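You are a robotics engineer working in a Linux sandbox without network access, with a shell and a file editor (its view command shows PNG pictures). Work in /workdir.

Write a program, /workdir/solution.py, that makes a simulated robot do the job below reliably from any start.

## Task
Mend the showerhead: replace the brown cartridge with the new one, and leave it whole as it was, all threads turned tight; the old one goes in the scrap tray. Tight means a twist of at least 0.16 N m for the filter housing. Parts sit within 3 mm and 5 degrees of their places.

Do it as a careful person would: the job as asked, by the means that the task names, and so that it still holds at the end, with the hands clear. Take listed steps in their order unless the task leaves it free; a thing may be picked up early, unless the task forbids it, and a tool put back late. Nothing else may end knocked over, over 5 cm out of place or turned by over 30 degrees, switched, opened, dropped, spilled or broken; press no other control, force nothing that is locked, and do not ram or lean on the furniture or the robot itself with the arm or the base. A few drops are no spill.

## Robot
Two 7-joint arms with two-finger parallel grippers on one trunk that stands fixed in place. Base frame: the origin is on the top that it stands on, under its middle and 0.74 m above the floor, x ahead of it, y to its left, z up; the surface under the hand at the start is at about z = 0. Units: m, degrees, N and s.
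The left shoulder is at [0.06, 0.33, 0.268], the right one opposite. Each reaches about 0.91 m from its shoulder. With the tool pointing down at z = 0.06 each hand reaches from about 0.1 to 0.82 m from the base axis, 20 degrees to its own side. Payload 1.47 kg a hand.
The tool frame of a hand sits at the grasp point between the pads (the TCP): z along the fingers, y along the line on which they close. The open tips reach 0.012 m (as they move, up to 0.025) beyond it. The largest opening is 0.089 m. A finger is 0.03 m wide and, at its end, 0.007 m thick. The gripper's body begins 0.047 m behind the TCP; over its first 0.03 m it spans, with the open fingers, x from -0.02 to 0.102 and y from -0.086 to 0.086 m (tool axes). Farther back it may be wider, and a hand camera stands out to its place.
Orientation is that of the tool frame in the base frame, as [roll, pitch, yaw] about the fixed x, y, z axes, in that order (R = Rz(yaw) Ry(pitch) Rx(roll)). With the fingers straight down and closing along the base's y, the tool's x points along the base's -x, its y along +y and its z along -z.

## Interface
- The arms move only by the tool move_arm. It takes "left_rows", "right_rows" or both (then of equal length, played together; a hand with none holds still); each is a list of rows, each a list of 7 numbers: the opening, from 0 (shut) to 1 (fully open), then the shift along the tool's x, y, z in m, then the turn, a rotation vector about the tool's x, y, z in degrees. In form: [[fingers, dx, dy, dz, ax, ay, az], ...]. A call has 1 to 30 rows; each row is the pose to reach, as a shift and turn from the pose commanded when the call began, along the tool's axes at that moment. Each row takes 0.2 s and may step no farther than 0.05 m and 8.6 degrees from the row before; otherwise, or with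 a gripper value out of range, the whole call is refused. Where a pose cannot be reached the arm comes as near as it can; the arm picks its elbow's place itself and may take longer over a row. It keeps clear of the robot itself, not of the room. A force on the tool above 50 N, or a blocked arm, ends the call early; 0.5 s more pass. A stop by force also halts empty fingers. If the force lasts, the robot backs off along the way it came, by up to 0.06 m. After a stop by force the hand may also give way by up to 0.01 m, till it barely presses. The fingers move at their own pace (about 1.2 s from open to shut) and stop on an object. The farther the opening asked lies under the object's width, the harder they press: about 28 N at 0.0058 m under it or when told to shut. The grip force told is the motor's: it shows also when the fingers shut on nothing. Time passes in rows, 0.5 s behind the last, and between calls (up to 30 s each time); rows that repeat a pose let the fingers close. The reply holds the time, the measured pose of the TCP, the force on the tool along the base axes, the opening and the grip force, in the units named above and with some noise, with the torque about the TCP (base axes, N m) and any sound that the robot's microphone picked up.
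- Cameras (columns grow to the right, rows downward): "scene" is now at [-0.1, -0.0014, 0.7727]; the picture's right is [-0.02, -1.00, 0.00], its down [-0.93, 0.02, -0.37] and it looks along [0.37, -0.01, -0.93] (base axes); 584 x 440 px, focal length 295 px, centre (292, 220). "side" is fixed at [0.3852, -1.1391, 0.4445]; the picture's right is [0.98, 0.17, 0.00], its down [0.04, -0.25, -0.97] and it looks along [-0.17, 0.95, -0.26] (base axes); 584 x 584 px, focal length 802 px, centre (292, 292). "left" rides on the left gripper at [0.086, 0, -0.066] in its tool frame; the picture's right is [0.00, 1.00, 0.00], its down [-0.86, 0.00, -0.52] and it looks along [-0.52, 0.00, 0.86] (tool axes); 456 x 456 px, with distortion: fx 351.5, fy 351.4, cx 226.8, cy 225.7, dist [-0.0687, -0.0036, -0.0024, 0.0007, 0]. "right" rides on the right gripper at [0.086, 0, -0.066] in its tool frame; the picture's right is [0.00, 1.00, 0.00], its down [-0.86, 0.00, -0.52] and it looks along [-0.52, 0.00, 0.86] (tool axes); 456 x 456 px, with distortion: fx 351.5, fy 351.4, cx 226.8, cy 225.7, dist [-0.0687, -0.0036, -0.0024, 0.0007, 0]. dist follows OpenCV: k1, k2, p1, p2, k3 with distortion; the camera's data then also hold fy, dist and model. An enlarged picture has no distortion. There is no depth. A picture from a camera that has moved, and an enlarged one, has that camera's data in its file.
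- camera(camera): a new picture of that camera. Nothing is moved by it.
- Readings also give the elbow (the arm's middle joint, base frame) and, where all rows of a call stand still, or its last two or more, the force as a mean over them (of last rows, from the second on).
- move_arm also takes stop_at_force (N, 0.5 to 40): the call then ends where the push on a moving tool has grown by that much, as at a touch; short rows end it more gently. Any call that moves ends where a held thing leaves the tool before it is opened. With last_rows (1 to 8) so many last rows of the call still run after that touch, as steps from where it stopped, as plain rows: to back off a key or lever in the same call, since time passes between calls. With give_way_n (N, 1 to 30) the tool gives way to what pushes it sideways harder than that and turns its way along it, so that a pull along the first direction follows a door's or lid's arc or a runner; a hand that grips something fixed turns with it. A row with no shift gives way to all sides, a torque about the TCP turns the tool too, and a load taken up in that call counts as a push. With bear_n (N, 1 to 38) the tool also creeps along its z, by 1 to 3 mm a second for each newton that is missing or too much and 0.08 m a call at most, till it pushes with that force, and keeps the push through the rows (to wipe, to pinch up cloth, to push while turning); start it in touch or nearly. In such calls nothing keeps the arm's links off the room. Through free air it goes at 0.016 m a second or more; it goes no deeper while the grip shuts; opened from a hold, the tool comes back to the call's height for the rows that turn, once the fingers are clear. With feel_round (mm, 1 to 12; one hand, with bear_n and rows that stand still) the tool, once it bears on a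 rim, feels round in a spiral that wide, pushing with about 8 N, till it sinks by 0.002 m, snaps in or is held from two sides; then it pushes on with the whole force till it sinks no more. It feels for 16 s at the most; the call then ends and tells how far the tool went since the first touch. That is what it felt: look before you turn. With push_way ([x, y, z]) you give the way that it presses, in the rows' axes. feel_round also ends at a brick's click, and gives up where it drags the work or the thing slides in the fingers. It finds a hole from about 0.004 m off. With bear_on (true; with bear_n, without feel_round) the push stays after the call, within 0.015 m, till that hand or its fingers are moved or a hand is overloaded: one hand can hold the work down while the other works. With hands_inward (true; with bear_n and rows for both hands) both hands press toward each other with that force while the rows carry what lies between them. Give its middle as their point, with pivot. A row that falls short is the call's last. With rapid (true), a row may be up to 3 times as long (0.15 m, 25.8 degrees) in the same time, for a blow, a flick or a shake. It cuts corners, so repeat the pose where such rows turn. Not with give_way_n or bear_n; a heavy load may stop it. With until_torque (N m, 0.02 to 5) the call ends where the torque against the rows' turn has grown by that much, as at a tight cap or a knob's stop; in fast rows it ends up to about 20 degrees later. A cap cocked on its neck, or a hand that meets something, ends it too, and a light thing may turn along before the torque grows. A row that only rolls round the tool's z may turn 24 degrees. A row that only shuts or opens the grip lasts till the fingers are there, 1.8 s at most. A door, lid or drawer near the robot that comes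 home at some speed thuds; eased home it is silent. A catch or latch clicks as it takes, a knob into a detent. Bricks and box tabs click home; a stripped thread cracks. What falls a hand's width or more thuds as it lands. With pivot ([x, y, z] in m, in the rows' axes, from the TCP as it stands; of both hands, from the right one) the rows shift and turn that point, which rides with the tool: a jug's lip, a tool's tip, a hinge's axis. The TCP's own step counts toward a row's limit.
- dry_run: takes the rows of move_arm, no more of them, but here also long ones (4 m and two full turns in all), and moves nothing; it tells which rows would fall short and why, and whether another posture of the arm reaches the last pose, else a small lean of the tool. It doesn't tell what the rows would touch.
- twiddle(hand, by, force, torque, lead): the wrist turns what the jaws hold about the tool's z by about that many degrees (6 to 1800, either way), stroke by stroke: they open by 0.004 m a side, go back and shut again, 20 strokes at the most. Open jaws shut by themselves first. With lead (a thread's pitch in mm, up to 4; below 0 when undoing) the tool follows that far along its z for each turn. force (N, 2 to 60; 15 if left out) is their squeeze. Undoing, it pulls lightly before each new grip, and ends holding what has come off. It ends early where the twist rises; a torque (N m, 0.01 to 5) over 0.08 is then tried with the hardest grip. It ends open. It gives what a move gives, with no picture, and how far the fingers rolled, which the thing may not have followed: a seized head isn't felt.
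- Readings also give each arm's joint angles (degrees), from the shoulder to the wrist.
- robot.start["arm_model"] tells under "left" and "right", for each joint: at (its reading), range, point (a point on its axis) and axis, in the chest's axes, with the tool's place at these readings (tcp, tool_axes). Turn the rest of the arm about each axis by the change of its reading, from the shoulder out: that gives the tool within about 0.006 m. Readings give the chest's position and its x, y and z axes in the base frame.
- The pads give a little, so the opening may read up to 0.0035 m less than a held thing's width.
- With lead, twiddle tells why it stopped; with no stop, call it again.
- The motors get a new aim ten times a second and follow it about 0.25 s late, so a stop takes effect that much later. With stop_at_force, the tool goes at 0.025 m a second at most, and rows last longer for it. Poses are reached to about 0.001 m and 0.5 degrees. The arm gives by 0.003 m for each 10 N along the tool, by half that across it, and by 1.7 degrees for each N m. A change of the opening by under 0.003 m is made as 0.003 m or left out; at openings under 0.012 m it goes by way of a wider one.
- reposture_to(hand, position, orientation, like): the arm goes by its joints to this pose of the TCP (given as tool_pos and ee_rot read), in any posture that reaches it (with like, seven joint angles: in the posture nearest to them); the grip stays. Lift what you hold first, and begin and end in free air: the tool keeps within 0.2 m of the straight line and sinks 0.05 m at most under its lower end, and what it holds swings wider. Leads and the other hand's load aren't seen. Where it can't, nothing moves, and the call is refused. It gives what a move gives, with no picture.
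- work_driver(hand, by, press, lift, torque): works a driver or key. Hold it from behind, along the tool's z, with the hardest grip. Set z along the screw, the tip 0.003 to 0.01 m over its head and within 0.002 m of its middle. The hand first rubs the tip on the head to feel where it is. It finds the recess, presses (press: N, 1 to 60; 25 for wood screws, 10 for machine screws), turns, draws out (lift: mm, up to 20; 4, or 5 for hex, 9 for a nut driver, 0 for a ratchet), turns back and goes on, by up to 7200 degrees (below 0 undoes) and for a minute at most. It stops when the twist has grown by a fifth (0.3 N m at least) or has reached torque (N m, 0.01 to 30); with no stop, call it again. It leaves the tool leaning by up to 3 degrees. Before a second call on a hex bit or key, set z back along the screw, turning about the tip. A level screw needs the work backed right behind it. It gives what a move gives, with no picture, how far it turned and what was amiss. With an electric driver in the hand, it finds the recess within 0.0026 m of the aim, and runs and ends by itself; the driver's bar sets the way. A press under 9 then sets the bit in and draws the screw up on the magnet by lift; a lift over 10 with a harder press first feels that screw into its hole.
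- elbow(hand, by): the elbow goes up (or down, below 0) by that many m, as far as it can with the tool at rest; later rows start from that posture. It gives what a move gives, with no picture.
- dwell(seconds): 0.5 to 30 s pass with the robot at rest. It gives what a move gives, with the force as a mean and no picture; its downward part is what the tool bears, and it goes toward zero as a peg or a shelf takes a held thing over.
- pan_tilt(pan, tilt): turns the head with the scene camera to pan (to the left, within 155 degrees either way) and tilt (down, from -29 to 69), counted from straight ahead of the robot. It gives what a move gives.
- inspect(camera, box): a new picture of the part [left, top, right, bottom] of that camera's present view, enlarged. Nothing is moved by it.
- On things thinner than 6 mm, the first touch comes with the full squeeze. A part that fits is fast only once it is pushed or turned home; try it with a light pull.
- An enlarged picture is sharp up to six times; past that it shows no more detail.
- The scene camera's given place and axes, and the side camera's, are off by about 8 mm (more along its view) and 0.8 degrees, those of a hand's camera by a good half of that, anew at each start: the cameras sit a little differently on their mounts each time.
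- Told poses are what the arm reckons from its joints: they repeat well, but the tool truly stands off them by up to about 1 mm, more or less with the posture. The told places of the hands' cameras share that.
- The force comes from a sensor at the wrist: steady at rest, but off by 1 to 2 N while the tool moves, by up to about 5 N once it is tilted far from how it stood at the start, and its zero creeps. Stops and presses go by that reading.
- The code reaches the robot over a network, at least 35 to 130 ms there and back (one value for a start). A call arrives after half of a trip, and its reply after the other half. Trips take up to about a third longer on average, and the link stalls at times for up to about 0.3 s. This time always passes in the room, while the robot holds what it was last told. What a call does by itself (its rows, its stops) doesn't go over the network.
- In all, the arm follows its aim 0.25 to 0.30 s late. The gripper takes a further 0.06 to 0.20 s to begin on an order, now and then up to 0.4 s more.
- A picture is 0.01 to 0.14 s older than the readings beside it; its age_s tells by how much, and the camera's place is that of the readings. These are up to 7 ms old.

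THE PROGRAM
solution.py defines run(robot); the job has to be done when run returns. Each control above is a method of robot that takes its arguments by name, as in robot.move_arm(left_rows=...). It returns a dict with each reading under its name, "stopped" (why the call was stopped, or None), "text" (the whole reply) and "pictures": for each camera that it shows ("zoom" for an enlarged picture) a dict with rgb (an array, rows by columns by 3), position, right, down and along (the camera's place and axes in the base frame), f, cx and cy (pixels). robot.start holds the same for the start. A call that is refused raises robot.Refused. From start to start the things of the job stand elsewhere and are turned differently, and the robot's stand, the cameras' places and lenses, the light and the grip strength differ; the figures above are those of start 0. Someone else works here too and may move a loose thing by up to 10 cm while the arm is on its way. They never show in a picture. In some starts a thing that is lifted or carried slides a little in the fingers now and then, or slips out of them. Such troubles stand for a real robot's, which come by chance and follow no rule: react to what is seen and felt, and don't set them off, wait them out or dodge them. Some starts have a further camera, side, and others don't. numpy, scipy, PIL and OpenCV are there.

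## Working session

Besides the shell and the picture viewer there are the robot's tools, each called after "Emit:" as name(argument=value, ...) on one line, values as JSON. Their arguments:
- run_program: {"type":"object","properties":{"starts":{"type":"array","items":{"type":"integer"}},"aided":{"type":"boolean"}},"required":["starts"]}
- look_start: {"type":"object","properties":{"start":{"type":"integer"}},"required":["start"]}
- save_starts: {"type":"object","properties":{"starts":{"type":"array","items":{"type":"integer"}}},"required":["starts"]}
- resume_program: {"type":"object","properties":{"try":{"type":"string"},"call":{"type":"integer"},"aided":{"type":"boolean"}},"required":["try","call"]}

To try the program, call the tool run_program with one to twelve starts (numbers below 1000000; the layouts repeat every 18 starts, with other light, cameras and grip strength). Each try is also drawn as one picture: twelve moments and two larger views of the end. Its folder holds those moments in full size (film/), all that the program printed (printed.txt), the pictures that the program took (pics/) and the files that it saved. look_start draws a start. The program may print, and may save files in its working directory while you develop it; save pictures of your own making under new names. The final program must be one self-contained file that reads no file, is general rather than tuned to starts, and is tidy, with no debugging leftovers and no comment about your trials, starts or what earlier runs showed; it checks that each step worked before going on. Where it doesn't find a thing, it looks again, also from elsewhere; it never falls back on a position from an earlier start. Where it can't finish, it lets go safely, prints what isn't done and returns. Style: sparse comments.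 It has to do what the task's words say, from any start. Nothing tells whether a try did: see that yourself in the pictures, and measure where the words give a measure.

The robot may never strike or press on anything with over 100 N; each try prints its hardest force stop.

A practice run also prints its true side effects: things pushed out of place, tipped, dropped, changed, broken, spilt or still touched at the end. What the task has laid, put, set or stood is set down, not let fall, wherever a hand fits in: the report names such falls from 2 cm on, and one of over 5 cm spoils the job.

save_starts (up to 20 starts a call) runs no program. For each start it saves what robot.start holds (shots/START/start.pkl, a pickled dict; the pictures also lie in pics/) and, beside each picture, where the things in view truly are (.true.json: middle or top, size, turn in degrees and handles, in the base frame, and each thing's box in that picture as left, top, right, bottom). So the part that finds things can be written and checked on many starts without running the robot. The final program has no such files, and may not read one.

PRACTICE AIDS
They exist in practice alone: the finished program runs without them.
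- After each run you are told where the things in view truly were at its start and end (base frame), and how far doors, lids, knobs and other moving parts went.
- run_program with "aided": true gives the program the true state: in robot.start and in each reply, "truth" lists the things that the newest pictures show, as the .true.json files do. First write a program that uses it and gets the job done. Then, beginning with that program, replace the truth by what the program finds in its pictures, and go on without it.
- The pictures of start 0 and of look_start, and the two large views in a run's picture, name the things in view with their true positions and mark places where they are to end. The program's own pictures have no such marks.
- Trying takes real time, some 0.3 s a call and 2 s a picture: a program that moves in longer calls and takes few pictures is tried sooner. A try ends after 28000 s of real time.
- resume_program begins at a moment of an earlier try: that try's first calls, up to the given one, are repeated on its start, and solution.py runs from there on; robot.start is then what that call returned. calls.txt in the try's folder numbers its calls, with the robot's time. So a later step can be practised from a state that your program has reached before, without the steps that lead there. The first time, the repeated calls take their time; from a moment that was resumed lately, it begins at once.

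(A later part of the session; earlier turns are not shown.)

```bash
cd /workdir && cat src/c_parts.py src/d_plan.py
```

```text
# ---------------------------------------------------------------- the parts

PALE, GREEN, BROWN, RED = [(-2, 0, 1)], [(0, 1.5, 0)], [(-0.6, 0.8, 0)], [(-0.3, -0.8, 0)]
COLLAR = 0.079  # the TCP's height at which the fingertips reach the top of the spray head


@dataclass(eq=False)
class Part:
    """An upright round part."""

    name: str
    tiers: list             # its steps as (radius, top)
    paint: list             # weights on a pixel's tint that make it stand out from the table
    outline: tuple = ()     # the radius that shows, and its height on the near and on the far side
    hold: float = 0.0       # the TCP's height over its foot
    width: float = 0.0
    squeeze: float = 0.0    # the opening to ask for
    seat: float = 0.0       # its foot's height when it is put on the showerhead
    leeway: float = 0.003   # landing that much higher, it is on a rim
    push: float = 3.0
    fell: object = None     # where it slipped out of the fingers, till it is taken upright again
    lie: object = None      # the heading of its top end while it lies on its side

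    def __post_init__(self):
        self.radius, self.height = self.tiers[0][0], self.tiers[-1][1]
        self.stand(None)

    def stand(self, where):
        """Note that the part is on another part, at a place on the table, or nowhere that is known."""
        self.base, self.spot = (where, None) if isinstance(where, Part) else (None, where)
        self.foot = self.foot_on(where)

    def foot_on(self, where):
        return self.seat if isinstance(where, Head) else where.seat if isinstance(where, Tray) else 0.0

    @property
    def place(self):
        return self.base.place if self.base else self.spot

    def balls(self, place, foot):
        heights = np.arange(0.012, self.height + 0.005, 0.02)
        radii = np.array([[next((r for r, top in self.tiers if top > z), self.tiers[-1][0])] for z in heights])
        return sized(at_height(place[..., None, :], np.asarray(foot)[..., None] + heights), radii)

    def painted(self, view):
        return (view.tint @ np.float32(self.paint).T).max(-1)

    def contrast(self, view, places, width, count):
        """For each place: the step in paint across the outline at points round it, the paint outside, what shows."""
        out = heading(np.arange(count) * 360 / count)
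        away = unit(places - view.place[:2]) @ out.T
        z = self.foot + np.where(away < 0, *self.outline[1:])
        inner, outer = (at_height(places[..., None, :] + out * (self.outline[0] + d), z) for d in (-width, width))
        paint = self.painted(view)
        within, without = view.sample(paint, inner), view.sample(paint, outer)
        return within - without, without, view.shows(inner) & view.shows(outer), away

    def match(self, view, places):
        """How well the part would fit at each place, from 0 to 1, and the share of it that would show."""
        step, without, shown, _ = self.contrast(view, places, 0.005, 24)
        fits = np.clip(step * 3, 0, 1) * np.clip(1.6 - 3 * without, 0, 1) * shown
        return fits.sum(-1) / np.maximum(shown.sum(-1), 10), shown.mean(-1)

    def measure(self, view, place):
        """The exact place near a rough one."""
        pixel = length(at_height(place, self.foot + self.outline[2]) - view.place) / view.lens[0, 0]
        for reach, step, width in ((0.007, 0.001, 2.5 * pixel), (0.0018, 0.0002, pixel)):
            places = patch(place, reach, step)
            edge, _, shown, _ = self.contrast(view, places, width, 72)
            score = (np.sqrt(np.clip(edge, 0, 0.6)) * shown.all((0, 1))).sum(-1)
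            place = places[np.unravel_index(score.argmax(), score.shape)]
        return place


@dataclass(eq=False)
class Cartridge(Part):
    """A filter cartridge with a band near its top. It may be carried any way up, and stood up after a fall."""

    blues: tuple = ()       # the range of blueness of its body and of its band

    LIES = [None, *range(0, 360, 10)]
    FACE = patch([0, 0], 0.016, 0.008)[length(patch([0, 0], 2, 1)) < 2.5]
    SIDE = at_height(0.021 * heading(np.arange(0, 360, 30))[:, None], np.arange(-0.021, 0.024, 0.006)).reshape(-1, 3)
    SKIN = np.concatenate([SIDE, at_height(FACE, 0.024), at_height(FACE, -0.024)])
    NORMALS = unit(SKIN * np.where(abs(SKIN[:, 2:]) < 0.023, [1, 1, 0], [0, 0, 1]))
    BANDED = abs(SKIN[:, 2] - 0.013) < 0.006

    def likeness(self, view, places, lie):
        """For body and band: the area that shows in its colour less that which shows the table, and all that shows."""
        turn = np.eye(3) if lie is None else spin(2, lie) @ spin(1, 90)
        points = at_height(places, 0.024 if lie is None else self.radius)[:, None] + self.SKIN @ turn.T
        rays, zones = view.place - points, np.column_stack([~self.BANDED, self.BANDED])
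        area = np.maximum((rays * (self.NORMALS @ turn.T)).sum(-1), 0) / length(rays) ** 3 * view.shows(points)
        (least, most), (blue, green, _) = (zones @ self.blues).T, np.moveaxis(view.sample(view.tint, points), -1, 0)
        right = (blue > least) & (blue < most) & (abs(green) < 0.25)
        return (area * (right - view.sample(view.table, points))) @ zones, area @ zones

    def match(self, view, places):
        fit, shown = super().match(view, places)
        if self.fell is not None:
            step, without, around, _ = self.contrast(view, places, 0.02, 12)
            likely = (step.mean(-1) > 0.05) & ((np.where(without < 0.2, 1, -2) * around).sum(-1) > 3)
            for lie in self.LIES[1::3] if likely.any() else ():
                right, area = self.likeness(view, places[likely], lie)
                fit[likely] = np.maximum(fit[likely], np.clip([1.2, 2] * right / (area + 1), 0, 1).prod(-1))
        return fit, shown

    def measure(self, view, place):
        if self.fell is not None:
            places = patch(place, 0.012, 0.001).reshape(-1, 2)
            fits = np.array([self.likeness(view, places, lie)[0].sum(-1) for lie in self.LIES])
            self.lie = self.LIES[fits.max(1).argmax()]
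            if self.lie is not None:
                return places[fits.max(0).argmax()]
        return super().measure(view, place)


class Head(Part):
    """The spray head, told by the rim of its disc; what stands on it hides the far side."""

    def contrast(self, view, places, width, count):
        step, without, shown, away = super().contrast(view, places, width, count)
        return step, without, shown & (away < 0.7), away


class Vitamin(Part):
    """The vitamin cartridge with the strainer on it, told from the other cartridges by the strainer's green hub."""

    def hub(self, view, places):
        return np.clip(8 * view.sample(view.tint[..., 1], at_height(places, self.foot + self.height)), 0, 1)

    def match(self, view, places):
        fit, shown = super().match(view, places)
        return fit * self.hub(view, places), shown


class Tray(Part):
    SIZE = np.array([0.075, 0.055])

    def redness(self, view, places):
        points = at_height(places, 0.018)
        return np.clip(view.sample(self.painted(view), points) * 3 - 1.2, 0, 1), view.shows(points)

    def match(self, view, places):
        spread = patch([0, 0], 0.075, 0.015)
        red, shown = self.redness(view, places[..., None, :] + spread[length(spread) < 0.08])
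        return 1.15 * (red * shown).sum(-1) / np.maximum(shown.sum(-1), 45), shown.mean(-1)

    def measure(self, view, place):
        """The middle of the rectangle that takes in the most red and the least else."""
        places, spread = patch(place, 0.15, 0.003), patch([0, 0], 0.096, 0.003)
        red, shown = self.redness(view, places)
        fit = np.max([cv2.filter2D((2 * red - 1) * shown, -1, np.float32((abs(spread @ turn[:2, :2]) < self.SIZE).all(-1)))
                      for turn in spin(2, np.arange(0, 180, 5))], 0)
        fit[length(places - place) > 0.06] = 0
        return places[fit >= 0.995 * fit.max()].mean(0)


class Grasp:
    """How a part sits in a hand: the TCP's height over its foot, the hand's tilt and how far it is drawn back."""

    def __init__(self, part, hold, tilt=0.0, back=0.0, slant=0.0):
        self.part, self.hold, self.tilt, self.back, self.slant = part, hold, tilt, back, slant
        self.width = part.width

    def righted(self):
        """The same grasp on a lying cartridge, with the hand turned to stand it up if it can turn nearly that far."""
        side = 1 if self.back > 0 else -1
        tilt, back = self.tilt - 90 * side, side * (self.part.radius - self.hold)
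        return Grasp(self.part, 0.036, np.clip(tilt, -65, 35), back) if tilt < 50 else self

    def pose(self, place, foot, yaw):
        return pose_at(place, foot + self.hold, yaw, self.tilt, self.back)

    def raised(self, pose, z):
        """The pose at the height z on the line by which the hand comes and goes."""
        return pose_at(pose[..., :2], z, pose[..., 3], self.tilt, self.slant * (z - pose[..., 2:3]))

    def place(self, pose):
        return pose[..., :2] - self.back * heading(pose[..., 3])

    def balls(self, pose):
        return self.part.balls(self.place(pose), pose[..., 2] - self.hold)


def place_of(where):
    return where.place if isinstance(where, Part) else where


# ---------------------------------------------------------------- planning

HOVER = 0.19
SWIVEL = 57.0
YAWS = np.arange(0, 360, 12.0)
FORK_TILT, PULL_TILT = 45.0, 15.0
FORK_PATH = ((0.09, 0.16), (0.05, 0.078), (0.014, 0.0425))


def spacing(balls, others):
    """Like gap_to, where each posture has its own others."""
    return (length(balls[..., None, :3] - others[..., None, :, :3]) - others[..., None, :, 3]).min(-1) - balls[..., 3]


class Ways:
    """Straight moves of one arm, traced from many postures at once. Those that meet something drop out."""

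    def __init__(self, planner, arm, q, pose, ease):
        self.planner, self.arm = planner, arm
        self.trail, self.stops, self.ease = q[:, None], pose[:, None], ease
        self.held = self.where = self.onward = self.span = None

    def __len__(self):
        return len(self.ease)

    def __getitem__(self, index):
        ways = copy.copy(self)
        ways.trail, ways.stops, ways.ease = self.trail[index], self.stops[index], self.ease[index]
        return ways

    @property
    def pose(self):
        return self.stops[:, -1]

    @property
    def yaw(self):
        return self.stops[:, -1, 3]

    @property
    def begun(self):
        return length(self.arm.balls(self.arm.q) - self.arm.balls(self.trail[0, 0])).max() < 0.04

    @property
    def cost(self):
        moves = 1.5 * length(self.trail[:, 0] - self.arm.q) + length(np.diff(self.trail, axis=1)).sum(1)
        return moves / 500 - 60 * np.minimum(self.ease, 0.03)

    def best(self, count=1):
        """The cheapest ways, leaving out those that are much alike."""
        order = np.argsort(self.cost)
        kinds = np.column_stack([self.trail[order, 0] // 30, self.stops[order, 0, 3] // 6])
        return self[order[np.sort(np.unique(kinds, axis=0, return_index=True)[1])[:count]]]

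    def to(self, goal, at=(), held=None):
        """Trace on to the goal poses; the parts at the given places are meant to be met."""
        if not len(self):
            return self
        ways = self[np.arange(len(self))]
        q, steps = ways.trail[:, -1].copy(), []
        for pose in between(ways.pose, goal, 0.025, 12):
            live = np.flatnonzero(ways.ease > 0)
            if len(live):
                moved = self.arm.follow(q[live], pose[live])
                ease = self.planner.ease(self.arm, moved, at, held.balls(pose[live]) if held else None)
                smooth = (abs(moved - q[live]).max(-1) < 22) & (length(self.arm.tool(moved)[0] - pose[live, :3]) < 0.001)
                q[live], ways.ease[live] = moved, np.where(smooth, np.minimum(ways.ease[live], ease), -1)
            steps.append(q.copy())
        ways.trail = np.concatenate([ways.trail, np.stack(steps, 1)], 1)
        ways.stops = np.concatenate([ways.stops, goal[:, None]], 1)
        return ways[ways.ease > 0]

    def level(self, z, at=(), held=None):
        return self.to(self.pose * [1, 1, 0, 1, 1] + [0, 0, z, 0, 0], at, held)


class Tree:
    """Postures, each joined to an earlier one by a clear line."""

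    def __init__(self, roots):
        self.nodes, self.parents = roots, np.full(len(roots), -1)

    def nearest(self, postures):
        return length(postures[:, None] - self.nodes).argmin(1)

    def add(self, parents, postures):
        new = length(postures - self.nodes[parents]) > 1e-6
        self.nodes, self.parents = np.concatenate([self.nodes, postures[new]]), np.concatenate([self.parents, parents[new]])
        return postures[new]

    def branch(self, posture):
        """The postures from this one back to its root."""
        index, postures = self.nearest(posture[None])[0], []
        while index >= 0:
            postures.append(self.nodes[index])
            index = self.parents[index]
        return postures


def cheapest(options):
    return min((ways.best() for ways in options if ways), key=lambda way: way.cost[0], default=None)


class Planner:
    """Finds postures and ways that keep clear of the robot, the room and the parts."""

    def __init__(self, arms, room, parts):
        self.arms, self.room, self.parts = arms, room, parts
        self.random = np.random.default_rng(0)
        self.shunned, self.reserved, self.pinned, self.places, self.comfort = [], [], [], None, {}
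        self.stock = {arm: self.airy_postures(arm) for arm in arms}
        self.passed = {arm: [] for arm in arms}

    def other(self, arm):
        return self.arms[arm is self.arms[0]]

    def airy_postures(self, arm):
        way, reach, z, yaw, tilt = self.random.uniform([-180, 0.2, 0.22, 0, -35], [180, 0.6, 0.42, 360, 25], (4000, 5)).T
        poses = np.column_stack([arm.shoulder[:2] + heading(way) * reach[:, None], z, yaw, tilt])
        q = arm.postures(poses, 24)[0]
        q = self.random.permutation(q[(arm.slack(q) > 18) & (arm.swivel(q) < SWIVEL - 10)])[:12000]
        return q[piecewise(lambda some: self.margin(arm, some), q) > 0.01][:2500]

    def attainable(self, arm, q):
        """Whether the shoulder can turn to each posture, and the arm need not go all the way round to it."""
        turns = np.arange(-175, 176, 5)
        gaps = self.room.gaps(arm.balls(np.outer(turns, np.eye(7)[0]))[:, 0])
        stops = np.cumsum(gaps < min(0, np.interp(arm.q[0], turns, gaps)) - 0.003)
        return (abs(np.interp(q[:, 0], turns, stops) - np.interp(arm.q[0], turns, stops)) < 1) & (q[:, 0] + q[:, 2] > -250)

    def perches(self, arm, anywhere=False):
        """Postures for a hand to wait or look in, the nearest first; those behind the mast are hard to get back from."""
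        q = self.stock[arm]
        q = q[self.attainable(arm, q) & ((abs(q[:, 0] + q[:, 2] + 70) < 165) | anywhere)]
        q = q[np.argsort(length(q - arm.q))]
< truncated lines 326-405 >
...     place = places[cost.argmin()]
            cost[length(places - place) < 0.05] = np.inf
            yield place

    def carry(self, ways, held, where):
        """From the grasp on: lift the part clear, take it over, set it down and leave."""
        part, source, goal = held.part, held.place(ways.pose[0]), place_of(where)
        foot = part.foot_on(where)
        below = [other.foot + other.height for other in self.parts if other.place is not None and part not in (other, other.base)
                 and min(length(other.place - source), length(other.place - goal)) < 0.02]
        clear = max(below, default=0) + 0.015
        ends = np.unique(self.starts(ways.arm, held.pose(goal, foot, YAWS[::2]), [goal]).yaw)
        across = (goal - source)[::-1] * [-1, 1]
        found = None
        for rise, bend in itertools.product((0, 0.05, 0.1), (0, 0.3, -0.3, 0.6, -0.6)) if len(ends) else ():
            if not bend:
                lifted = ways.to(held.raised(ways.pose, clear + rise + held.hold), [source], held.slant and held).best(60)
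            index, end = np.nonzero(abs(wrap(ends - lifted.yaw[:, None])) < 150)
            trial = lifted[index]
            over = held.pose(goal, clear + rise, trial.yaw + wrap(ends[end] - trial.yaw))
            trial = trial.to((trial.pose + over) / 2 + [*bend * across, 0, 0, 0], [source, goal], held)
            if trial:
                trial = trial.to(held.pose(goal, clear + rise, 2 * trial.yaw - trial.stops[:, -2, 3]), [source, goal], held)
            found = cheapest([found, trial.best(30).level(foot + held.hold, [goal], held).level(HOVER, [goal])])
            if found and found.ease[0] > 0.7 * min(ways.ease.max(), 0.012):
                break
        if found:
            found.held, found.where = held, where
        return found

    def swing(self, ways, held, where):
        """From the grasp on: lift the part, and bring it down from any posture over its goal."""
        source, goal = held.place(ways.pose[0]), place_of(where)
        up = ways.best() if ways.pose[0, 2] > HOVER - 0.01 else ways.to(held.raised(ways.pose, HOVER), [source], held).best()
        down = self.starts(ways.arm, held.pose(goal, HOVER - held.hold, YAWS), [goal])
        down = down.level(held.part.foot_on(where) + held.hold, [goal], held).level(HOVER, [goal]).best()
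        if not (up and down):
            return None
        up.held, up.where, up.onward, up.ease = held, where, down, np.minimum(up.ease, down.ease)
        return up

    def grasps(self, part):
        """Ways down to the part as (grasp, ways): upright, and with a lean where it stands on the table."""
        options = []
        for tilt, slant in ((0, 0), (15, 0.27), (30, 0.5), (10, 0), (20, 0.15), (-15, -0.1)):
            if tilt and (part.base or tilt != 15 and any(ways.ease.max(initial=0) > 0.006 for _, ways in options)):
                break
            hold = max(part.hold, COLLAR - part.foot) if part.base else part.hold
            held = Grasp(part, hold + 0.0001 * abs(tilt), tilt, slant=slant)
            above = held.raised(held.pose(part.place, part.foot, YAWS + tilt / 2), HOVER)
            options += [(held, self.descend(self.starts(arm, above), held)) for arm in self.arms]
        return options

    def pickup(self, part):
        """A way down to a lying cartridge: one that lets the hand stand it up, or else one to move it clear."""
        leaning = [(30, 0, 0.012), (15, 0, 0.012), (-55, 180, -0.012), (-43, 180, -0.012)]
        others = [(0, 0, -0.012), (0, 90, 0), (0, 270, 0), (0, 180, -0.012)]
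        for options in (leaning, [(0, 0, 0.012)], others):
            found = []
            for (tilt, turn, back), arm in itertools.product(options, self.arms):
                held = Grasp(part, 0.031, tilt, back, slant=tilt / 70)
                held.width = part.height if turn % 180 else part.width
                above = held.raised(held.pose(part.place, 0, part.lie + turn + np.arange(-18, 19, 6)), HOVER)
                found.append(self.descend(self.starts(arm, above), held))
                found[-1].held = held
            if any(found):
                return cheapest(found)
        return None

    @staticmethod
    def descend(ways, held):
        return ways.to(held.pose(held.part.place, held.part.foot, ways.yaw), [held.part.place])

    def direct(self, grasps, where):
        """The plainest way to take a part there in one go that is not much tighter than another."""
        best = None
        for lean, plan in itertools.product((False, True), (self.carry, self.swing)):
            options = [(held, ways) for held, ways in grasps if ways and lean == bool(held.tilt)
                       and not (lean and isinstance(where, Head)) and (plan == self.carry or isinstance(held.part, Cartridge))]
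            worth = best.ease[0] + 0.003 if best else 0
            way = worth < 0.011 and cheapest(plan(ways, held, where) for held, ways in options if ways.ease.max() > worth)
            if way and way.ease[0] > worth:
                best = way
        return best

    def transfer(self, part, grasps, where):
        """A way to take the part where it belongs, or to a place from which it gets there. None asks for any free place."""
        grasps = [(held, ways) for held, ways in grasps if ways]
        if not grasps:
            return None
        source = grasps[0][0].place(grasps[0][1].pose[0])
        goal, best, teams = source, None, [[ways.arm for _, ways in grasps]]
        if where is not None:
            goal, best = place_of(where), self.direct(grasps, where)
            teams.append([arm for arm in self.arms if self.starts(arm, pose_at(goal, HOVER, YAWS, 0), [goal])] or self.arms)
        worth = best.ease[0] + 0.008 if best else 0
        enough = min(0.012, max(ways.ease.max() for _, ways in grasps) - 0.001)
        spots = self.spots(part, lambda places: length(places - source) + length(places - goal), *teams)
        for tried, spot in enumerate(itertools.islice(spots, 30)):
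            if best and (worth > enough or tried > 5):
                break
            way = self.direct(grasps, spot) if length(spot - source) > 0.03 else None
            if way and way.ease[0] > worth:
                onward = way
                if where is not None:
                    before = part.base or part.spot
                    part.stand(spot)
                    onward = self.direct(self.grasps(part), where)
                    part.stand(before)
                if onward and onward.ease[0] > worth:
                    best, worth = way, min(way.ease[0], onward.ease[0])
        return best

    @staticmethod
    def stroke(options, place):
        """Down round the housing, the longest turn to the left that is easy, and up again."""
        options, found = [ways.to(pose_at(place, 0.084, ways.yaw), [place]) for ways in options], None
        for span in (150, 120, 90, 60, 40):
            way = cheapest(ways.to(ways.pose + [0, 0, 0, span, 0], [place]).level(HOVER, [place]) for ways in options)
            if way and (not found or way.ease[0] > found.ease[0] + 0.003):
                found, way.span = way, span
            if found and found.ease[0] > 0.01:
                break
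        return found

    def turning(self, place):
        return self.stroke([self.starts(arm, pose_at(place, HOVER, YAWS), [place]) for arm in self.arms], place)

    def fork(self, ways, place):
        """Down at a slant, so that the fingers lie on the disc on both sides of the collar."""
        for back, z in FORK_PATH[1:]:
            ways = ways.to(pose_at(place, z, ways.yaw, FORK_TILT, back), [place])
        return ways

    @staticmethod
    def pair(forks, pulls):
        """The best of the ways to hold down and to pull that face each other and leave the arms apart."""
        i, j = np.nonzero(abs(wrap(forks.yaw[:, None] - pulls.yaw - 180)) < 15)
        order = np.argsort(forks.cost[i] + pulls.cost[j])[:500]
        forks, pulls = forks[i[order]], pulls[j[order]]
        hands = (forks.arm.link[:, None] == 6) & (pulls.arm.link == 6)
        for first, second in itertools.product((0, -1), repeat=2) if forks else ():
            a, b = forks.arm.balls(forks.trail[:, first])[:, :, None], pulls.arm.balls(pulls.trail[:, second])[:, None]
            gaps = np.where(hands, 1, length(a[..., :3] - b[..., :3]) - a[..., 3] - b[..., 3]).min((1, 2))
            forks.ease = np.minimum(forks.ease, gaps - 0.022)
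        if forks and forks.ease.max() > 0:
            forks.ease = pulls.ease = np.minimum(forks.ease, pulls.ease)
            best = [np.argmin(np.where(forks.ease > 0, forks.cost + pulls.cost, np.inf))]
            return forks[best], pulls[best]
        return None

    def pincer(self, held):
        """Ways for one hand to hold the head down while the other pulls the cartridge."""
        place, (back, z), pairs = held.part.place, FORK_PATH[0], []
        for holder, puller in itertools.permutations(self.arms):
            forks = self.fork(self.starts(holder, pose_at(place, z, YAWS, FORK_TILT, back), [place]), place)
            if forks:
                pulls = self.descend(self.starts(puller, held.pose(place, HOVER - held.hold, YAWS), [place]), held)
                pairs.append(pulls and self.pair(forks.best(150), pulls.best(150)))
        return min(filter(None, pairs), key=lambda pair: pair[0].cost[0] + pair[1].cost[0], default=None)

    def route(self, arm, goals, barred, attempts):
        """Postures by which the hand gets to one of the goals, in straight lines of the joints."""
        ends = np.array([arm.q, *goals])
        least = self.clearance(arm, ends) - 0.002

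        def advance(a, b, berth):
            """The last clear posture on each line from a to b."""
            q = np.linspace(a, b, 2 + int(abs(b - a).max() / 3), axis=1)
            needed = np.minimum((least + 0.0002 * length(q[..., None, :] - ends)).min(-1), berth)
            clear = (self.clearance(arm, q) >= needed) & (arm.slack(q) >= min(arm.slack(ends).min(), 12))
            clear &= arm.tool(q)[0][..., 2] < 0.6
            for posture in barred:
                clear &= length(q - posture) > 7
            return q[np.arange(len(q)), np.cumprod(clear[:, 1:], 1).sum(1)]

        trees = Tree(ends[:1]), Tree(ends[1:])
        for attempt in range(attempts):
            berth = np.interp(attempt, (16, 90), (0.015, 0.002))
            growing, other = trees[::1 if attempt % 2 else -1]
            for posture in self.passed[arm][::-1] if attempt in (30, 100) else ():
                parents = trees[0].nearest(posture[None])
                trees[0].add(parents, advance(trees[0].nodes[parents], posture[None], berth))
            tips = growing.nodes
            if attempt:
                strewn = self.random.choice(tips, 20) + self.random.normal(0, 25, (20, 7))
                aims = np.concatenate([self.random.choice(self.stock[arm], 12), strewn])
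                parents = growing.nearest(aims)
                steps = aims - tips[parents]
                steps *= 30 / np.maximum(abs(steps).max(1, keepdims=True), 30)
                tips = growing.add(parents, advance(tips[parents], tips[parents] + steps, berth))
            if len(tips):
                tips = tips[np.argsort(length(tips - other.nodes[other.nearest(tips)]))[:3]]
                parents = other.nearest(tips)
                reached = advance(other.nodes[parents], tips, berth)
                other.add(parents, reached)
                for tip in tips[length(reached - tips) < 1e-6]:
                    way, rest = [arm.q], trees[0].branch(tip)[-2::-1] + trees[1].branch(tip)[1:]
                    while rest:
                        ahead = np.array(rest)
                        open_to = length(advance(way[-1] + 0 * ahead, ahead, berth) - ahead) < 1e-6
                        skip = max(np.flatnonzero(open_to), default=0)
                        way, rest = way + [rest[skip]], rest[skip + 1:]
                    return way
        return None

    def travel(self, arm, goals, attempts=150):
        """Go to one of the goals, round the postures that the robot refuses. Tells whether there was a route."""
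        barred = []
        while len(barred) < 10 and (way := self.route(arm, goals, barred, attempts)):
            stages = [q for a, b in zip(way, way[1:]) for q in np.linspace(a, b, 2 + int(abs(b - a).max() / 35))[1:]]
            try:
                for q in stages:
                    before = arm.q
                    arm.repose(q)
                    if length(arm.balls(q) - arm.balls(arm.q)).max() > 0.035:
                        raise Refusal
                    self.passed[arm] += [before, q]
                return True
            except Refusal:
                barred += [q, (q + before) / 2]
        return False

    def make_way(self, arm, postures, berth=0.05):
        """Take the other arm out of the space that this one needs in the postures. Tells whether it is out."""
        other = self.other(arm)
        needed = arm.balls(postures[np.linspace(0, len(postures) - 1, 10).astype(int)]).reshape(-1, 4)
        if gap_to(other.body, needed).min() > berth:
            return True
        for anywhere, least, count, attempts in ((False, berth + 0.05, 12, 100), (False, berth, 40, 150), (True, 0.025, 200, 400)):
            if gap_to(other.body, needed).min() > least:
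                return True
            goals = self.perches(other, anywhere)
            goals = goals[piecewise(lambda some: gap_to(other.balls(some), needed).min(-1), goals, 60) > least]
            if len(goals) and self.travel(other, goals[:count], attempts):
                return True
        return False

    def carriage(self, arm, where):
        """A clear way for the held part: toward where it belongs, or else past the other arm to a free place."""
        part, grasps = arm.held.part, [(arm.held, self.here(arm))]
        way = self.transfer(part, grasps, where)
        if not (way and self.make_way(arm, way.trail[0])):
            self.pinned = [self.other(arm).body]
            way = self.transfer(part, grasps, None)
            self.pinned = []
        return way

    def begin(self, way, together=False):
        """Bring a hand to the start of a way; together leaves the other hand where it is, if that can be."""
        arm, other, start = way.arm, self.other(way.arm), way.trail[0, 0]
        clear = together or self.make_way(arm, way.trail[0])
        if not clear:
            clear = self.make_way(other, other.q[None], 0.15) and self.make_way(arm, way.trail[0])
        if clear and length(start - arm.q) > 12 and not self.travel(arm, [start]):
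            self.make_way(arm, np.concatenate([np.linspace(arm.q, start, len(way.trail[0])), way.trail[0]]), 0.1)
            clear = self.travel(arm, [start], 700)
        if not clear:
            self.shunned.append(start)
            raise Trouble(f"the {arm.side} arm found no route")
        arm.reach(way.stops[0, 0])
```

```bash
cd /workdir && sed -n 130,222p src/d_plan.py
```

```text
        return (abs(np.interp(q[:, 0], turns, stops) - np.interp(arm.q[0], turns, stops)) < 1) & (q[:, 0] + q[:, 2] > -250)

    def perches(self, arm, anywhere=False):
        """Postures for a hand to wait or look in, the nearest first; those behind the mast are hard to get back from."""
        q = self.stock[arm]
        q = q[self.attainable(arm, q) & ((abs(q[:, 0] + q[:, 2] + 70) < 165) | anywhere)]
        q = q[np.argsort(length(q - arm.q))]
        return q[piecewise(lambda some: self.clearance(arm, some), q) > (0.01 if anywhere else 0.02)]

    def posts(self, without=()):
        """The parts that stand about, as (place, radius, top)."""
        return [(part.place, radius, part.foot + top) for part in self.parts for radius, top in part.tiers
                if part.place is not None and all(length(part.place - place) > 0.02 for place in without)]

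    def space(self, places, without=()):
        """How far the bare table reaches round each place."""
        gaps = [length(places - place) - radius for place, radius, *_ in self.posts(without) + FEET]
        return np.min([lookup(self.room.space, places), *gaps], 0)

    def margin(self, arm, q, at=(), load=None):
        """By how much the postures are clearer than they need be, the other arm's moving links aside."""
        balls = arm.balls(q)
        moving, far, near = (balls[..., links, :] for links in (arm.link >= 2, arm.link >= 5, arm.link <= 2))
        gaps = [spacing(far, near) - 0.018, gap_to(moving, TRUNK_BERTH) - 0.008,
                4 * (moving[..., :-FINGER_BALLS, 2] - moving[..., :-FINGER_BALLS, 3] - 0.008),
                self.room.gaps(balls[..., arm.link == 1, :]) + 0.002,
                length(moving[..., :3] - self.other(arm).shoulder - [0, 0, 0.04]) - moving[..., 3] - 0.085]
        if load is not None:
            gaps.append(gap_to(load, TRUNK) - 0.015)
            moving = np.concatenate([moving, load], -2)
        gaps += [self.room.gaps(moving) - 0.01] + [gap_to(moving, body) - 0.018 for body in self.pinned]
        for place, radius, top in self.posts(at):
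            aside, above = length(moving[..., :2] - place) - radius, moving[..., 2] - top
            gaps.append(np.hypot(np.maximum(aside, 0), np.maximum(above, 0)) - moving[..., 3] - 0.006)
        return np.concatenate(gaps, -1).min(-1)

    def ease(self, arm, q, at=(), load=None):
        return np.minimum(self.margin(arm, q, at, load), 0.002 * (arm.slack(q) - 12))

    def clearance(self, arm, q):
        """The margin in free air, with the load and the other arm. The robot does not keep to postures with a low elbow."""
        balls, load = arm.balls(q), arm.load(q)
        gaps = [np.minimum(self.margin(arm, q, load=load), 0.002 * (SWIVEL - arm.swivel(q)))[..., None], load[..., 2] - 0.06,
                gap_to(np.concatenate([balls, load], -2), self.other(arm).body) - 0.022,
                spacing(load, balls[..., arm.link <= 3, :]) - 0.02]
        return np.concatenate(gaps, -1).min(-1)

    def starts(self, arm, poses, at=()):
        q, index = arm.postures(poses, 12)
        ease = np.minimum(self.ease(arm, q, at), 0.002 * (SWIVEL - arm.swivel(q))) if len(q) else np.zeros(0)
        ways = Ways(self, arm, q, poses[index], ease)
        for failed in self.shunned:
            ways.ease[length(q - failed) < 25] = -1
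        return ways[(ways.ease > 0) & self.attainable(arm, q)]

    def here(self, arm):
        return Ways(self, arm, arm.q[None], arm.pose[None], np.ones(1))

    def chart(self):
        """For places on the table: the share of yaws at which each hand gets down there."""
        self.places = GRID[::3, ::3][self.room.space[::3, ::3] > 0.05]
        parts = [part.place for part in self.parts if part.place is not None]
        for arm in self.arms:
            shares = []
            for places in np.array_split(self.places, 60):
                poses = pose_at(places[:, None], 0.056, YAWS[::3])
                q, index = arm.postures(poses.reshape(-1, 5), 18)
                easy = np.zeros(poses.shape[:2])
                easy.flat[index[self.ease(arm, q, parts) > 0.008]] = 1
                shares.append(easy.mean(1))
            self.comfort[arm] = np.concatenate(shares)

    def reserve(self, *ways):
        """Keep parts from being put down where the arms pass on these ways."""
        self.reserved = [way.arm.balls(way.trail[0, ::2]).reshape(-1, 4) for way in ways if way]

    def spots(self, part, cost, *teams):
        """Free places for the part that a hand of each team gets to, the cheapest first and no two close together."""
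        places = self.places
        space = self.space(places, [] if part.place is None or part.base else [part.place]) - part.radius
        for balls in self.reserved:
            space = np.minimum(space, gap_to(part.balls(places, np.zeros(len(places))), balls).min(-1) + 0.01)
        comfort = np.min([np.max([self.comfort[arm] for arm in team], 0) for team in teams], 0)
        cost = cost(places) - 4 * np.minimum(space, 0.08) - 0.5 * np.minimum(comfort, 0.6)
        cost[(space < 0.03) | (comfort == 0)] = np.inf
        while cost.min() < np.inf:
            place = places[cost.argmin()]
            cost[length(places - place) < 0.05] = np.inf
            yield place

    def carry(self, ways, held, where):
        """From the grasp on: lift the part clear, take it over, set it down and leave."""
        part, source, goal = held.part, held.place(ways.pose[0]), place_of(where)
```

```bash
cd /workdir && cat src/e_bench.py
```

```text
# ---------------------------------------------------------------- finding and moving things

NUDGES = 0.0022 * np.array([(0, 0), (-1, 0), (1, 0), (0, 1), (0, -1), (-1, -1), (-1, 1), (1, 1), (1, -1), (2, 0), (-2, 0)])


class Bench:
    """The robot at its table: finds the parts and moves them about."""

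    def __init__(self, robot):
        cartridge = dict(tiers=[(0.021, 0.054)], hold=0.042, width=0.041, seat=0.024)
        self.head = Head("spray head", [(0.055, 0.02), (0.029, 0.056)], PALE, (0.055, 0.01, 0.01), hold=0.099, width=0.0575)
        self.housing = Part("filter housing", [(0.029, 0.087)], PALE, (0.0278, 0.0595, 0.059), hold=0.055, width=0.0575,
                            seat=0.0535, leeway=0.004)
        self.vitamin = Vitamin("vitamin cartridge", [(0.021, 0.034)], GREEN + PALE, (0.0205, 0, 0.022), hold=0.0265,
                               width=0.041, squeeze=0.037, seat=0.072, leeway=0.002)
        self.old = Cartridge("brown cartridge", paint=BROWN, outline=(0.021, 0.048, 0.048), blues=((-2, -0.42), (-0.42, -0.12)), **cartridge)
        self.new = Cartridge("new cartridge", paint=PALE, outline=(0.021, 0, 0.048), blues=((-0.42, -0.09), (0.08, 2)), leeway=0.013, push=18, **cartridge)
        self.tray = Tray("scrap tray", [(0.088, 0.022)], RED, seat=0.004)
        self.parts = [self.head, self.housing, self.vitamin, self.old, self.new, self.tray]
        for part in (self.housing, self.vitamin, self.old):
            part.stand(self.head)
        readings = dict(robot.start)
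        self.arms = [Arm(robot, readings, side) for side in ("left", "right")]
        self.call = self.arms[0].call
        self.mounts = {arm.side: Mount(arm) for arm in self.arms}
        for side, mount in self.mounts.items():
            mount.correct(View(side, robot.start["pictures"][side]))
        self.tones, self.room, self.planner = {}, None, None

    def shoot(self, camera):
        view = View(camera, self.call("camera", camera=camera)["pictures"][camera])
        if camera in self.mounts:
            view = self.mounts[camera].correct(view)
        view.hide(np.concatenate([TRUNK] + [arm.body for arm in self.arms]))
        return view

    def look(self, camera):
        view = self.shoot(camera)
        tones = view.tones(GRID[self.planner.space(GRID) > 0.015])
        if len(tones) > 40:
            self.tones[camera] = np.median(tones, 0)
        view.mark_table(self.tones.get(camera, self.tones["scene"]))
        return view

    def survey(self, wanted):
        """Map the table with the head's camera and the hands' ones, and find the wanted parts."""
        views = []
        for pan in (75, 150, -150, -75, 0):
            self.call("pan_tilt", pan=pan, tilt=69)
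            views.append(self.shoot("scene"))
        near = GRID[(abs(GRID - [0.1, 0]) < [0.12, 0.3]).all(-1)]
        self.tones["scene"] = np.median(np.concatenate([view.tones(near) for view in views]), 0)
        for view in views:
            view.mark_table(self.tones["scene"])
        self.room = Room(views)
        self.planner = Planner(self.arms, self.room, self.parts)
        for arm in self.arms:
            self.rise(arm, 0.325)
        for count, view in enumerate(self.scout(self.room.top & (abs(GRID - [0.2, 0]) < [0.26, 0.68]).all(-1), 14), 1):
            views.append(view)
            if count >= 7 and all(part.place is not None or self.locate(part, views, 0.8) for part in wanted):
                break
        for part in wanted:
            if part.place is None and not self.locate(part, views, 0.25):
                raise Trouble(f"the {part.name} was not found")
        self.room.clear([(part.place, part.radius) for part in wanted])
        self.planner.chart()

    def rise(self, arm, z):
        """Lift a hand straight up as far as that brings it nearer to nothing."""
        q, top, least = arm.q, arm.pose, min(self.planner.clearance(arm, arm.q), 0.01) - 0.002
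        for pose in between(arm.pose, np.maximum(arm.pose, [-9, -9, z, -np.inf, -90]), 0.02, 8):
            q = arm.follow(q, pose)
            if self.planner.clearance(arm, q) < least or arm.slack(q) < 10:
                break
            top = pose
        arm.go(top)

    def scout(self, zone, count):
        """Pictures of a zone of the grid, each from the place where a free hand sees the most that is new."""
        zone = zone & (np.indices(zone.shape) % 3 == 0).all(0)
        cells, unseen, eyes = at_height(GRID[zone], 0.02), np.ones(zone.sum()), [np.full(3, 9.0)]
        for _ in range(count):
            options = []
            for arm in (arm for arm in self.arms if not arm.held):
                q = self.planner.perches(arm)[:400]
                place, turn = arm.tool(q)
                eye = place + turn @ CAMERA
                rays = cells - eye[:, None]
                right, down, along = np.moveaxis(unit(rays) @ turn @ CAMERA_AXES.T, -1, 0)
                seen = (np.maximum(abs(right), abs(down)) < 0.58 * along) & ((down < 0.1 * along) | (abs(right) < 0.3 * along))
                for ball in TRUNK[::2]:
                    ahead = (ball[:3] - eye)[:, None]
                    nearest = np.clip((unit(rays) * ahead).sum(-1), 0, length(rays))
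                    seen &= length(unit(rays) * nearest[..., None] - ahead) > ball[3] + 0.01
                worth = seen * unit(rays)[..., 2] ** 2
                gain = worth @ (unseen * np.where(self.room.height[zone] > 0, 2.5, 1)) / (1 + length(q - arm.q) / 500)
                gain *= np.minimum(length(eye[:, None] - eyes).min(1) / 0.15, 1)
                options += [(gain[i], arm, q[i], worth[i]) for i in np.argsort(-gain)[:3]]
            for _, arm, q, worth in sorted(options, key=lambda option: -option[0]):
                if self.planner.travel(arm, [q]):
                    view = self.look(arm.side)
                    self.room.carve(view)
                    self.room.clear()
                    eyes.append(view.place)
                    unseen *= 1 - 0.8 * worth
                    yield view
                    break

    def find(self, part, views, needed=0.2, near=None, reach=0.13):
        """The part's place, near a given one or among the unknown things, if the views agree on it."""
        places = patch([0, 0], 0.9, 0.004) if near is None else patch(near, reach, 0.004)
        possible = lookup(np.float32(self.room.top), places) > 0.5
        if near is None:
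            possible &= lookup(np.float32(ndimage.binary_dilation(self.room.bound > 0, iterations=4)), places) > 0.5
        others = [other for other in self.parts if other.place is not None and part not in (other, other.base)
                  and (part, other) != (self.old, self.tray)]
        for place, radius in FEET + [(other.place, min(other.radius, 0.055) + 0.012) for other in others]:
            possible &= length(places - place) > radius
        others = [other.balls(other.place, other.foot) for other in others if other is not self.tray]
        total, looks = np.zeros(possible.shape), []
        for view in views:
            view = copy.copy(view)
            view.hidden = view.hidden.copy()
            view.hide(np.concatenate(others + [np.zeros((0, 4))]))
            fit, shown = np.zeros((2, *possible.shape))
            fit[possible], shown[possible] = piecewise(lambda some: part.match(view, some), places[possible], 4000)
            weight = (shown > 0.35) * (0.3 if view.name == "scene" else 1)
            total += (ndimage.maximum_filter(fit, 7) - 0.5) * weight
            looks.append((view, ndimage.uniform_filter(fit, 2) * weight * np.sqrt(shown)))
        if near is not None:
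            total += 0.15 * (length(places - near) < 0.015)
        if total.max() < needed:
            return None
        if near is not None:
            # The top of a tall thing looks like a larger one farther off.
            doubt = 8 * np.minimum(length(places - near), 0.03) + 2.5 * length(places - views[-1].place[:2])
            total = np.where(total < needed, -9, total - doubt)
        around = length(places - places[np.unravel_index(total.argmax(), total.shape)]) < 0.03
        view, fit = max(looks, key=lambda look: look[1][around].max())
        return part.measure(view, places[around][fit[around].argmax()])

    def locate(self, part, *arguments, **options):
        place = self.find(part, *arguments, **options)
        if place is not None:
            part.stand(place)
        return place is not None

    def search(self, part, near, needed):
        """Look for a part that is not where it was, from one place after another and then farther afield."""
        for reach in (0.25, 0.6):
            views = []
            for view in self.scout(self.room.top & (length(GRID - near) < 0.8 * reach), 8):
                views = views[-2:] + [view]
                if self.locate(part, views, needed, near, reach):
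                    return
            needed = 0.6
        raise Lost(f"the {part.name} was lost")

    def sight(self, arm, part):
        """Measure where the part is, or what it stands on. Tells whether that is still as it was."""
        part = part.base or part
        place, lie = part.place, part.lie
        if not self.locate(part, [self.look(arm.side)], near=place):
            self.search(part, place, 0.3)
            return False
        alike = part.lie is lie if None in (lie, part.lie) else abs(wrap(part.lie - lie)) < 15
        return alike and length(part.place - place) < 0.015

    def approach(self, part, plan, check):
        """Bring a hand over the part by the way that plan gives; check traces that way again from there."""
        for _ in range(6):
            way = plan()
            if not way:
                raise Trouble(f"no hand can get at the {part.name}")
            way.arm.grip(OPENING)
            self.planner.begin(way)
            if self.sight(way.arm, part):
                checked = check(way, self.planner.here(way.arm))
                if checked:
                    return checked
                self.planner.shunned.append(way.trail[0, 0])
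        raise Trouble(f"the hand did not get over the {part.name}")

    def close_in(self, arm, part, pose):
        """Go to the pose that goes with the part's place, measure the part from there and follow it."""
        arm.reach(pose())
        if not self.sight(arm, part):
            raise Trouble(f"the {(part.base or part).name} has moved")
        arm.reach(pose())

    @staticmethod
    def take(arm, held, grasp):
        if not arm.go(grasp, step=0.005, stop_at_force=7):
            raise Trouble(f"the hand met something at the {held.part.name}")
        arm.grip(held.part.squeeze)
        arm.held = held
        if not arm.holds:
            arm.held = None
            raise Missed(f"the fingers missed the {held.part.name}")

    def fetch(self, part, where):
        """Take hold of the part with the hand that gets it furthest."""
        planner = self.planner
        way = self.approach(
            part, lambda: planner.transfer(part, planner.grasps(part), where) if part.lie is None else planner.pickup(part),
            lambda way, here: planner.descend(here, way.held) and way)
        arm, held = way.arm, way.held
        above = max(part.foot + max(part.height + 0.026, held.hold + 0.04), 0.13 * isinstance(part.base, Head))
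        above += 0.02 * isinstance(part, Head)
        self.close_in(arm, part, lambda: held.raised(held.pose(part.place, part.foot, arm.pose[3]), above))
        self.take(arm, held, held.pose(part.place, part.foot, arm.pose[3]))
        if part.lie is None:
            part.fell = None
        else:
            part.lie = None
            self.lift(arm)
            arm.reach(held.raised(arm.pose, HOVER))
            arm.held = held.righted()
        return arm

    def deliver(self, arm, where):
        """Carry the held part toward where it belongs and set it down. Tells whether it is there now."""
        held, part, goal = arm.held, arm.held.part, where
        for _ in range(5):
            way = self.planner.carriage(arm, goal)
            if not way:
                raise Trouble(f"there is no way to carry the {part.name}")
            if part.place is not None:
                self.lift(arm)
            for pose in way.stops[0, 1:2 if way.onward else 4]:
                arm.reach(pose, step=0.02)
            if way.onward:
                self.planner.begin(way.onward)
            if isinstance(way.where, Part) and not self.sight(arm, way.where):
                continue
            over = held.pose(place_of(way.where), arm.pose[2] - held.hold, arm.pose[3])
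            arm.reach(over)
            if self.seat(arm, way.where) if isinstance(way.where, Head) else self.set_down(arm, way.where):
                return where is None or way.where is where
            arm.level(over[2], step=0.005)
            # It may have slid in the fingers; standing it on the table allows a fresh grasp.
            goal = None
        raise Trouble(f"the {part.name} would not go to its place")

    def lift(self, arm):
        """Lift the part a little and feel that nothing else comes along."""
        part = arm.held.part
        arm.shift(z=0.008, step=0.002)
        if not isinstance(part, Head) and arm.force[2] < -2.6:
            arm.shift(z=-0.008, step=0.002)
            self.release(arm)
            raise Stuck(f"the {part.name} is still fast")
        part.stand(None)

    def seat(self, arm, head):
        """Lower the held part onto the head, feeling round if it lands on a rim. Tells whether it went in."""
        part, over = arm.held.part, arm.pose.copy()
        z = max(part.seat + arm.held.hold, COLLAR)
        for nudge in NUDGES @ attitude(over)[:2, :2].T:
            arm.shift(*over[:2] + nudge - arm.pose[:2])
            landed = arm.land(z, part.push)
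            if landed < 0:
                break
            if landed < z + part.leeway:
                arm.bear(1.5, 0)
                part.stand(head)
                self.release(arm)
                return True
            arm.level(landed + 0.004, step=0.002)
        return False

    def set_down(self, arm, where):
        """Stand the held part on the table or in the tray, and see that it is there."""
        held, part = arm.held, arm.held.part
        z = part.foot_on(where) + held.hold
        if not 0 < arm.land(z, 3, np.clip(held.hold - 0.025, 0.006, 0.03)) < z + 0.02:
            return False
        arm.bear(1.5, 0)
        part.stand(where if isinstance(where, Tray) else held.place(arm.pose))
        self.release(arm)
        if not part.base:
            self.sight(arm, part)
        elif self.find(part, [self.look(arm.side)], near=where.place, reach=0.05) is None:
            raise Trouble(f"the {part.name} does not show in the {where.name}")
        return True

    def release(self, arm):
        arm.held = None
        arm.grip(OPENING)
        arm.level(max(HOVER, arm.pose[2]), step=0.015)
        arm.tare()

    def recover(self):
        """After a mishap: note what has slipped out of the fingers, and take the empty hands up."""
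        for arm in self.arms:
            if arm.held and not arm.holds:
                part, arm.held = arm.held.part, None
                if part.place is None:
                    part.fell = arm.place[:2]
            if not arm.held:
                self.release(arm)

    def retrieve(self, part, where):
        """Take up a part that has slipped out of the fingers: by touch if it fell over the head, else by looking for it."""
        if part is not self.head and part.spot is None and length(part.fell - self.head.place) < 0.03:
            part.stand(self.head)
            with suppress(Missed):
                return self.fetch(part, None)
            part.stand(None)
            self.recover()
        if part.place is None:
            self.search(part, part.fell, 0.6)
        if part.lie is not None and where is self.tray and length(part.place - self.tray.place) < 0.07:
            part.stand(self.tray)
            return None
        return self.fetch(part, where)

    def persist(self, action, *arguments, tries=8):
        """Do something, and begin it anew after a mishap."""
        self.planner.shunned.clear()
        for left in range(tries - 1, -1, -1):
            try:
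                return action(*arguments)
            except Trouble as trouble:
                if not left or isinstance(trouble, (Stuck, Lost)):
                    raise
                print(f"Trying again: {trouble}.")
                self.recover()

    def bring(self, part, where):
        """Take a part onto another, to a place, or with None to any free place."""
        def move():
            arm = next((arm for arm in self.arms if arm.held), None)
            arm = arm or (self.fetch if part.fell is None else self.retrieve)(part, where)
            if not arm:
                return True
            # After an awkward grasp, the part is first stood on the table.
            if where is not None and (part.fell is not None or part.base is where):
                self.deliver(arm, None)
                return False
            return self.deliver(arm, where)

        if not any(self.persist(move) for _ in range(8)):
            raise Trouble(f"the {part.name} would not go to its place")
```

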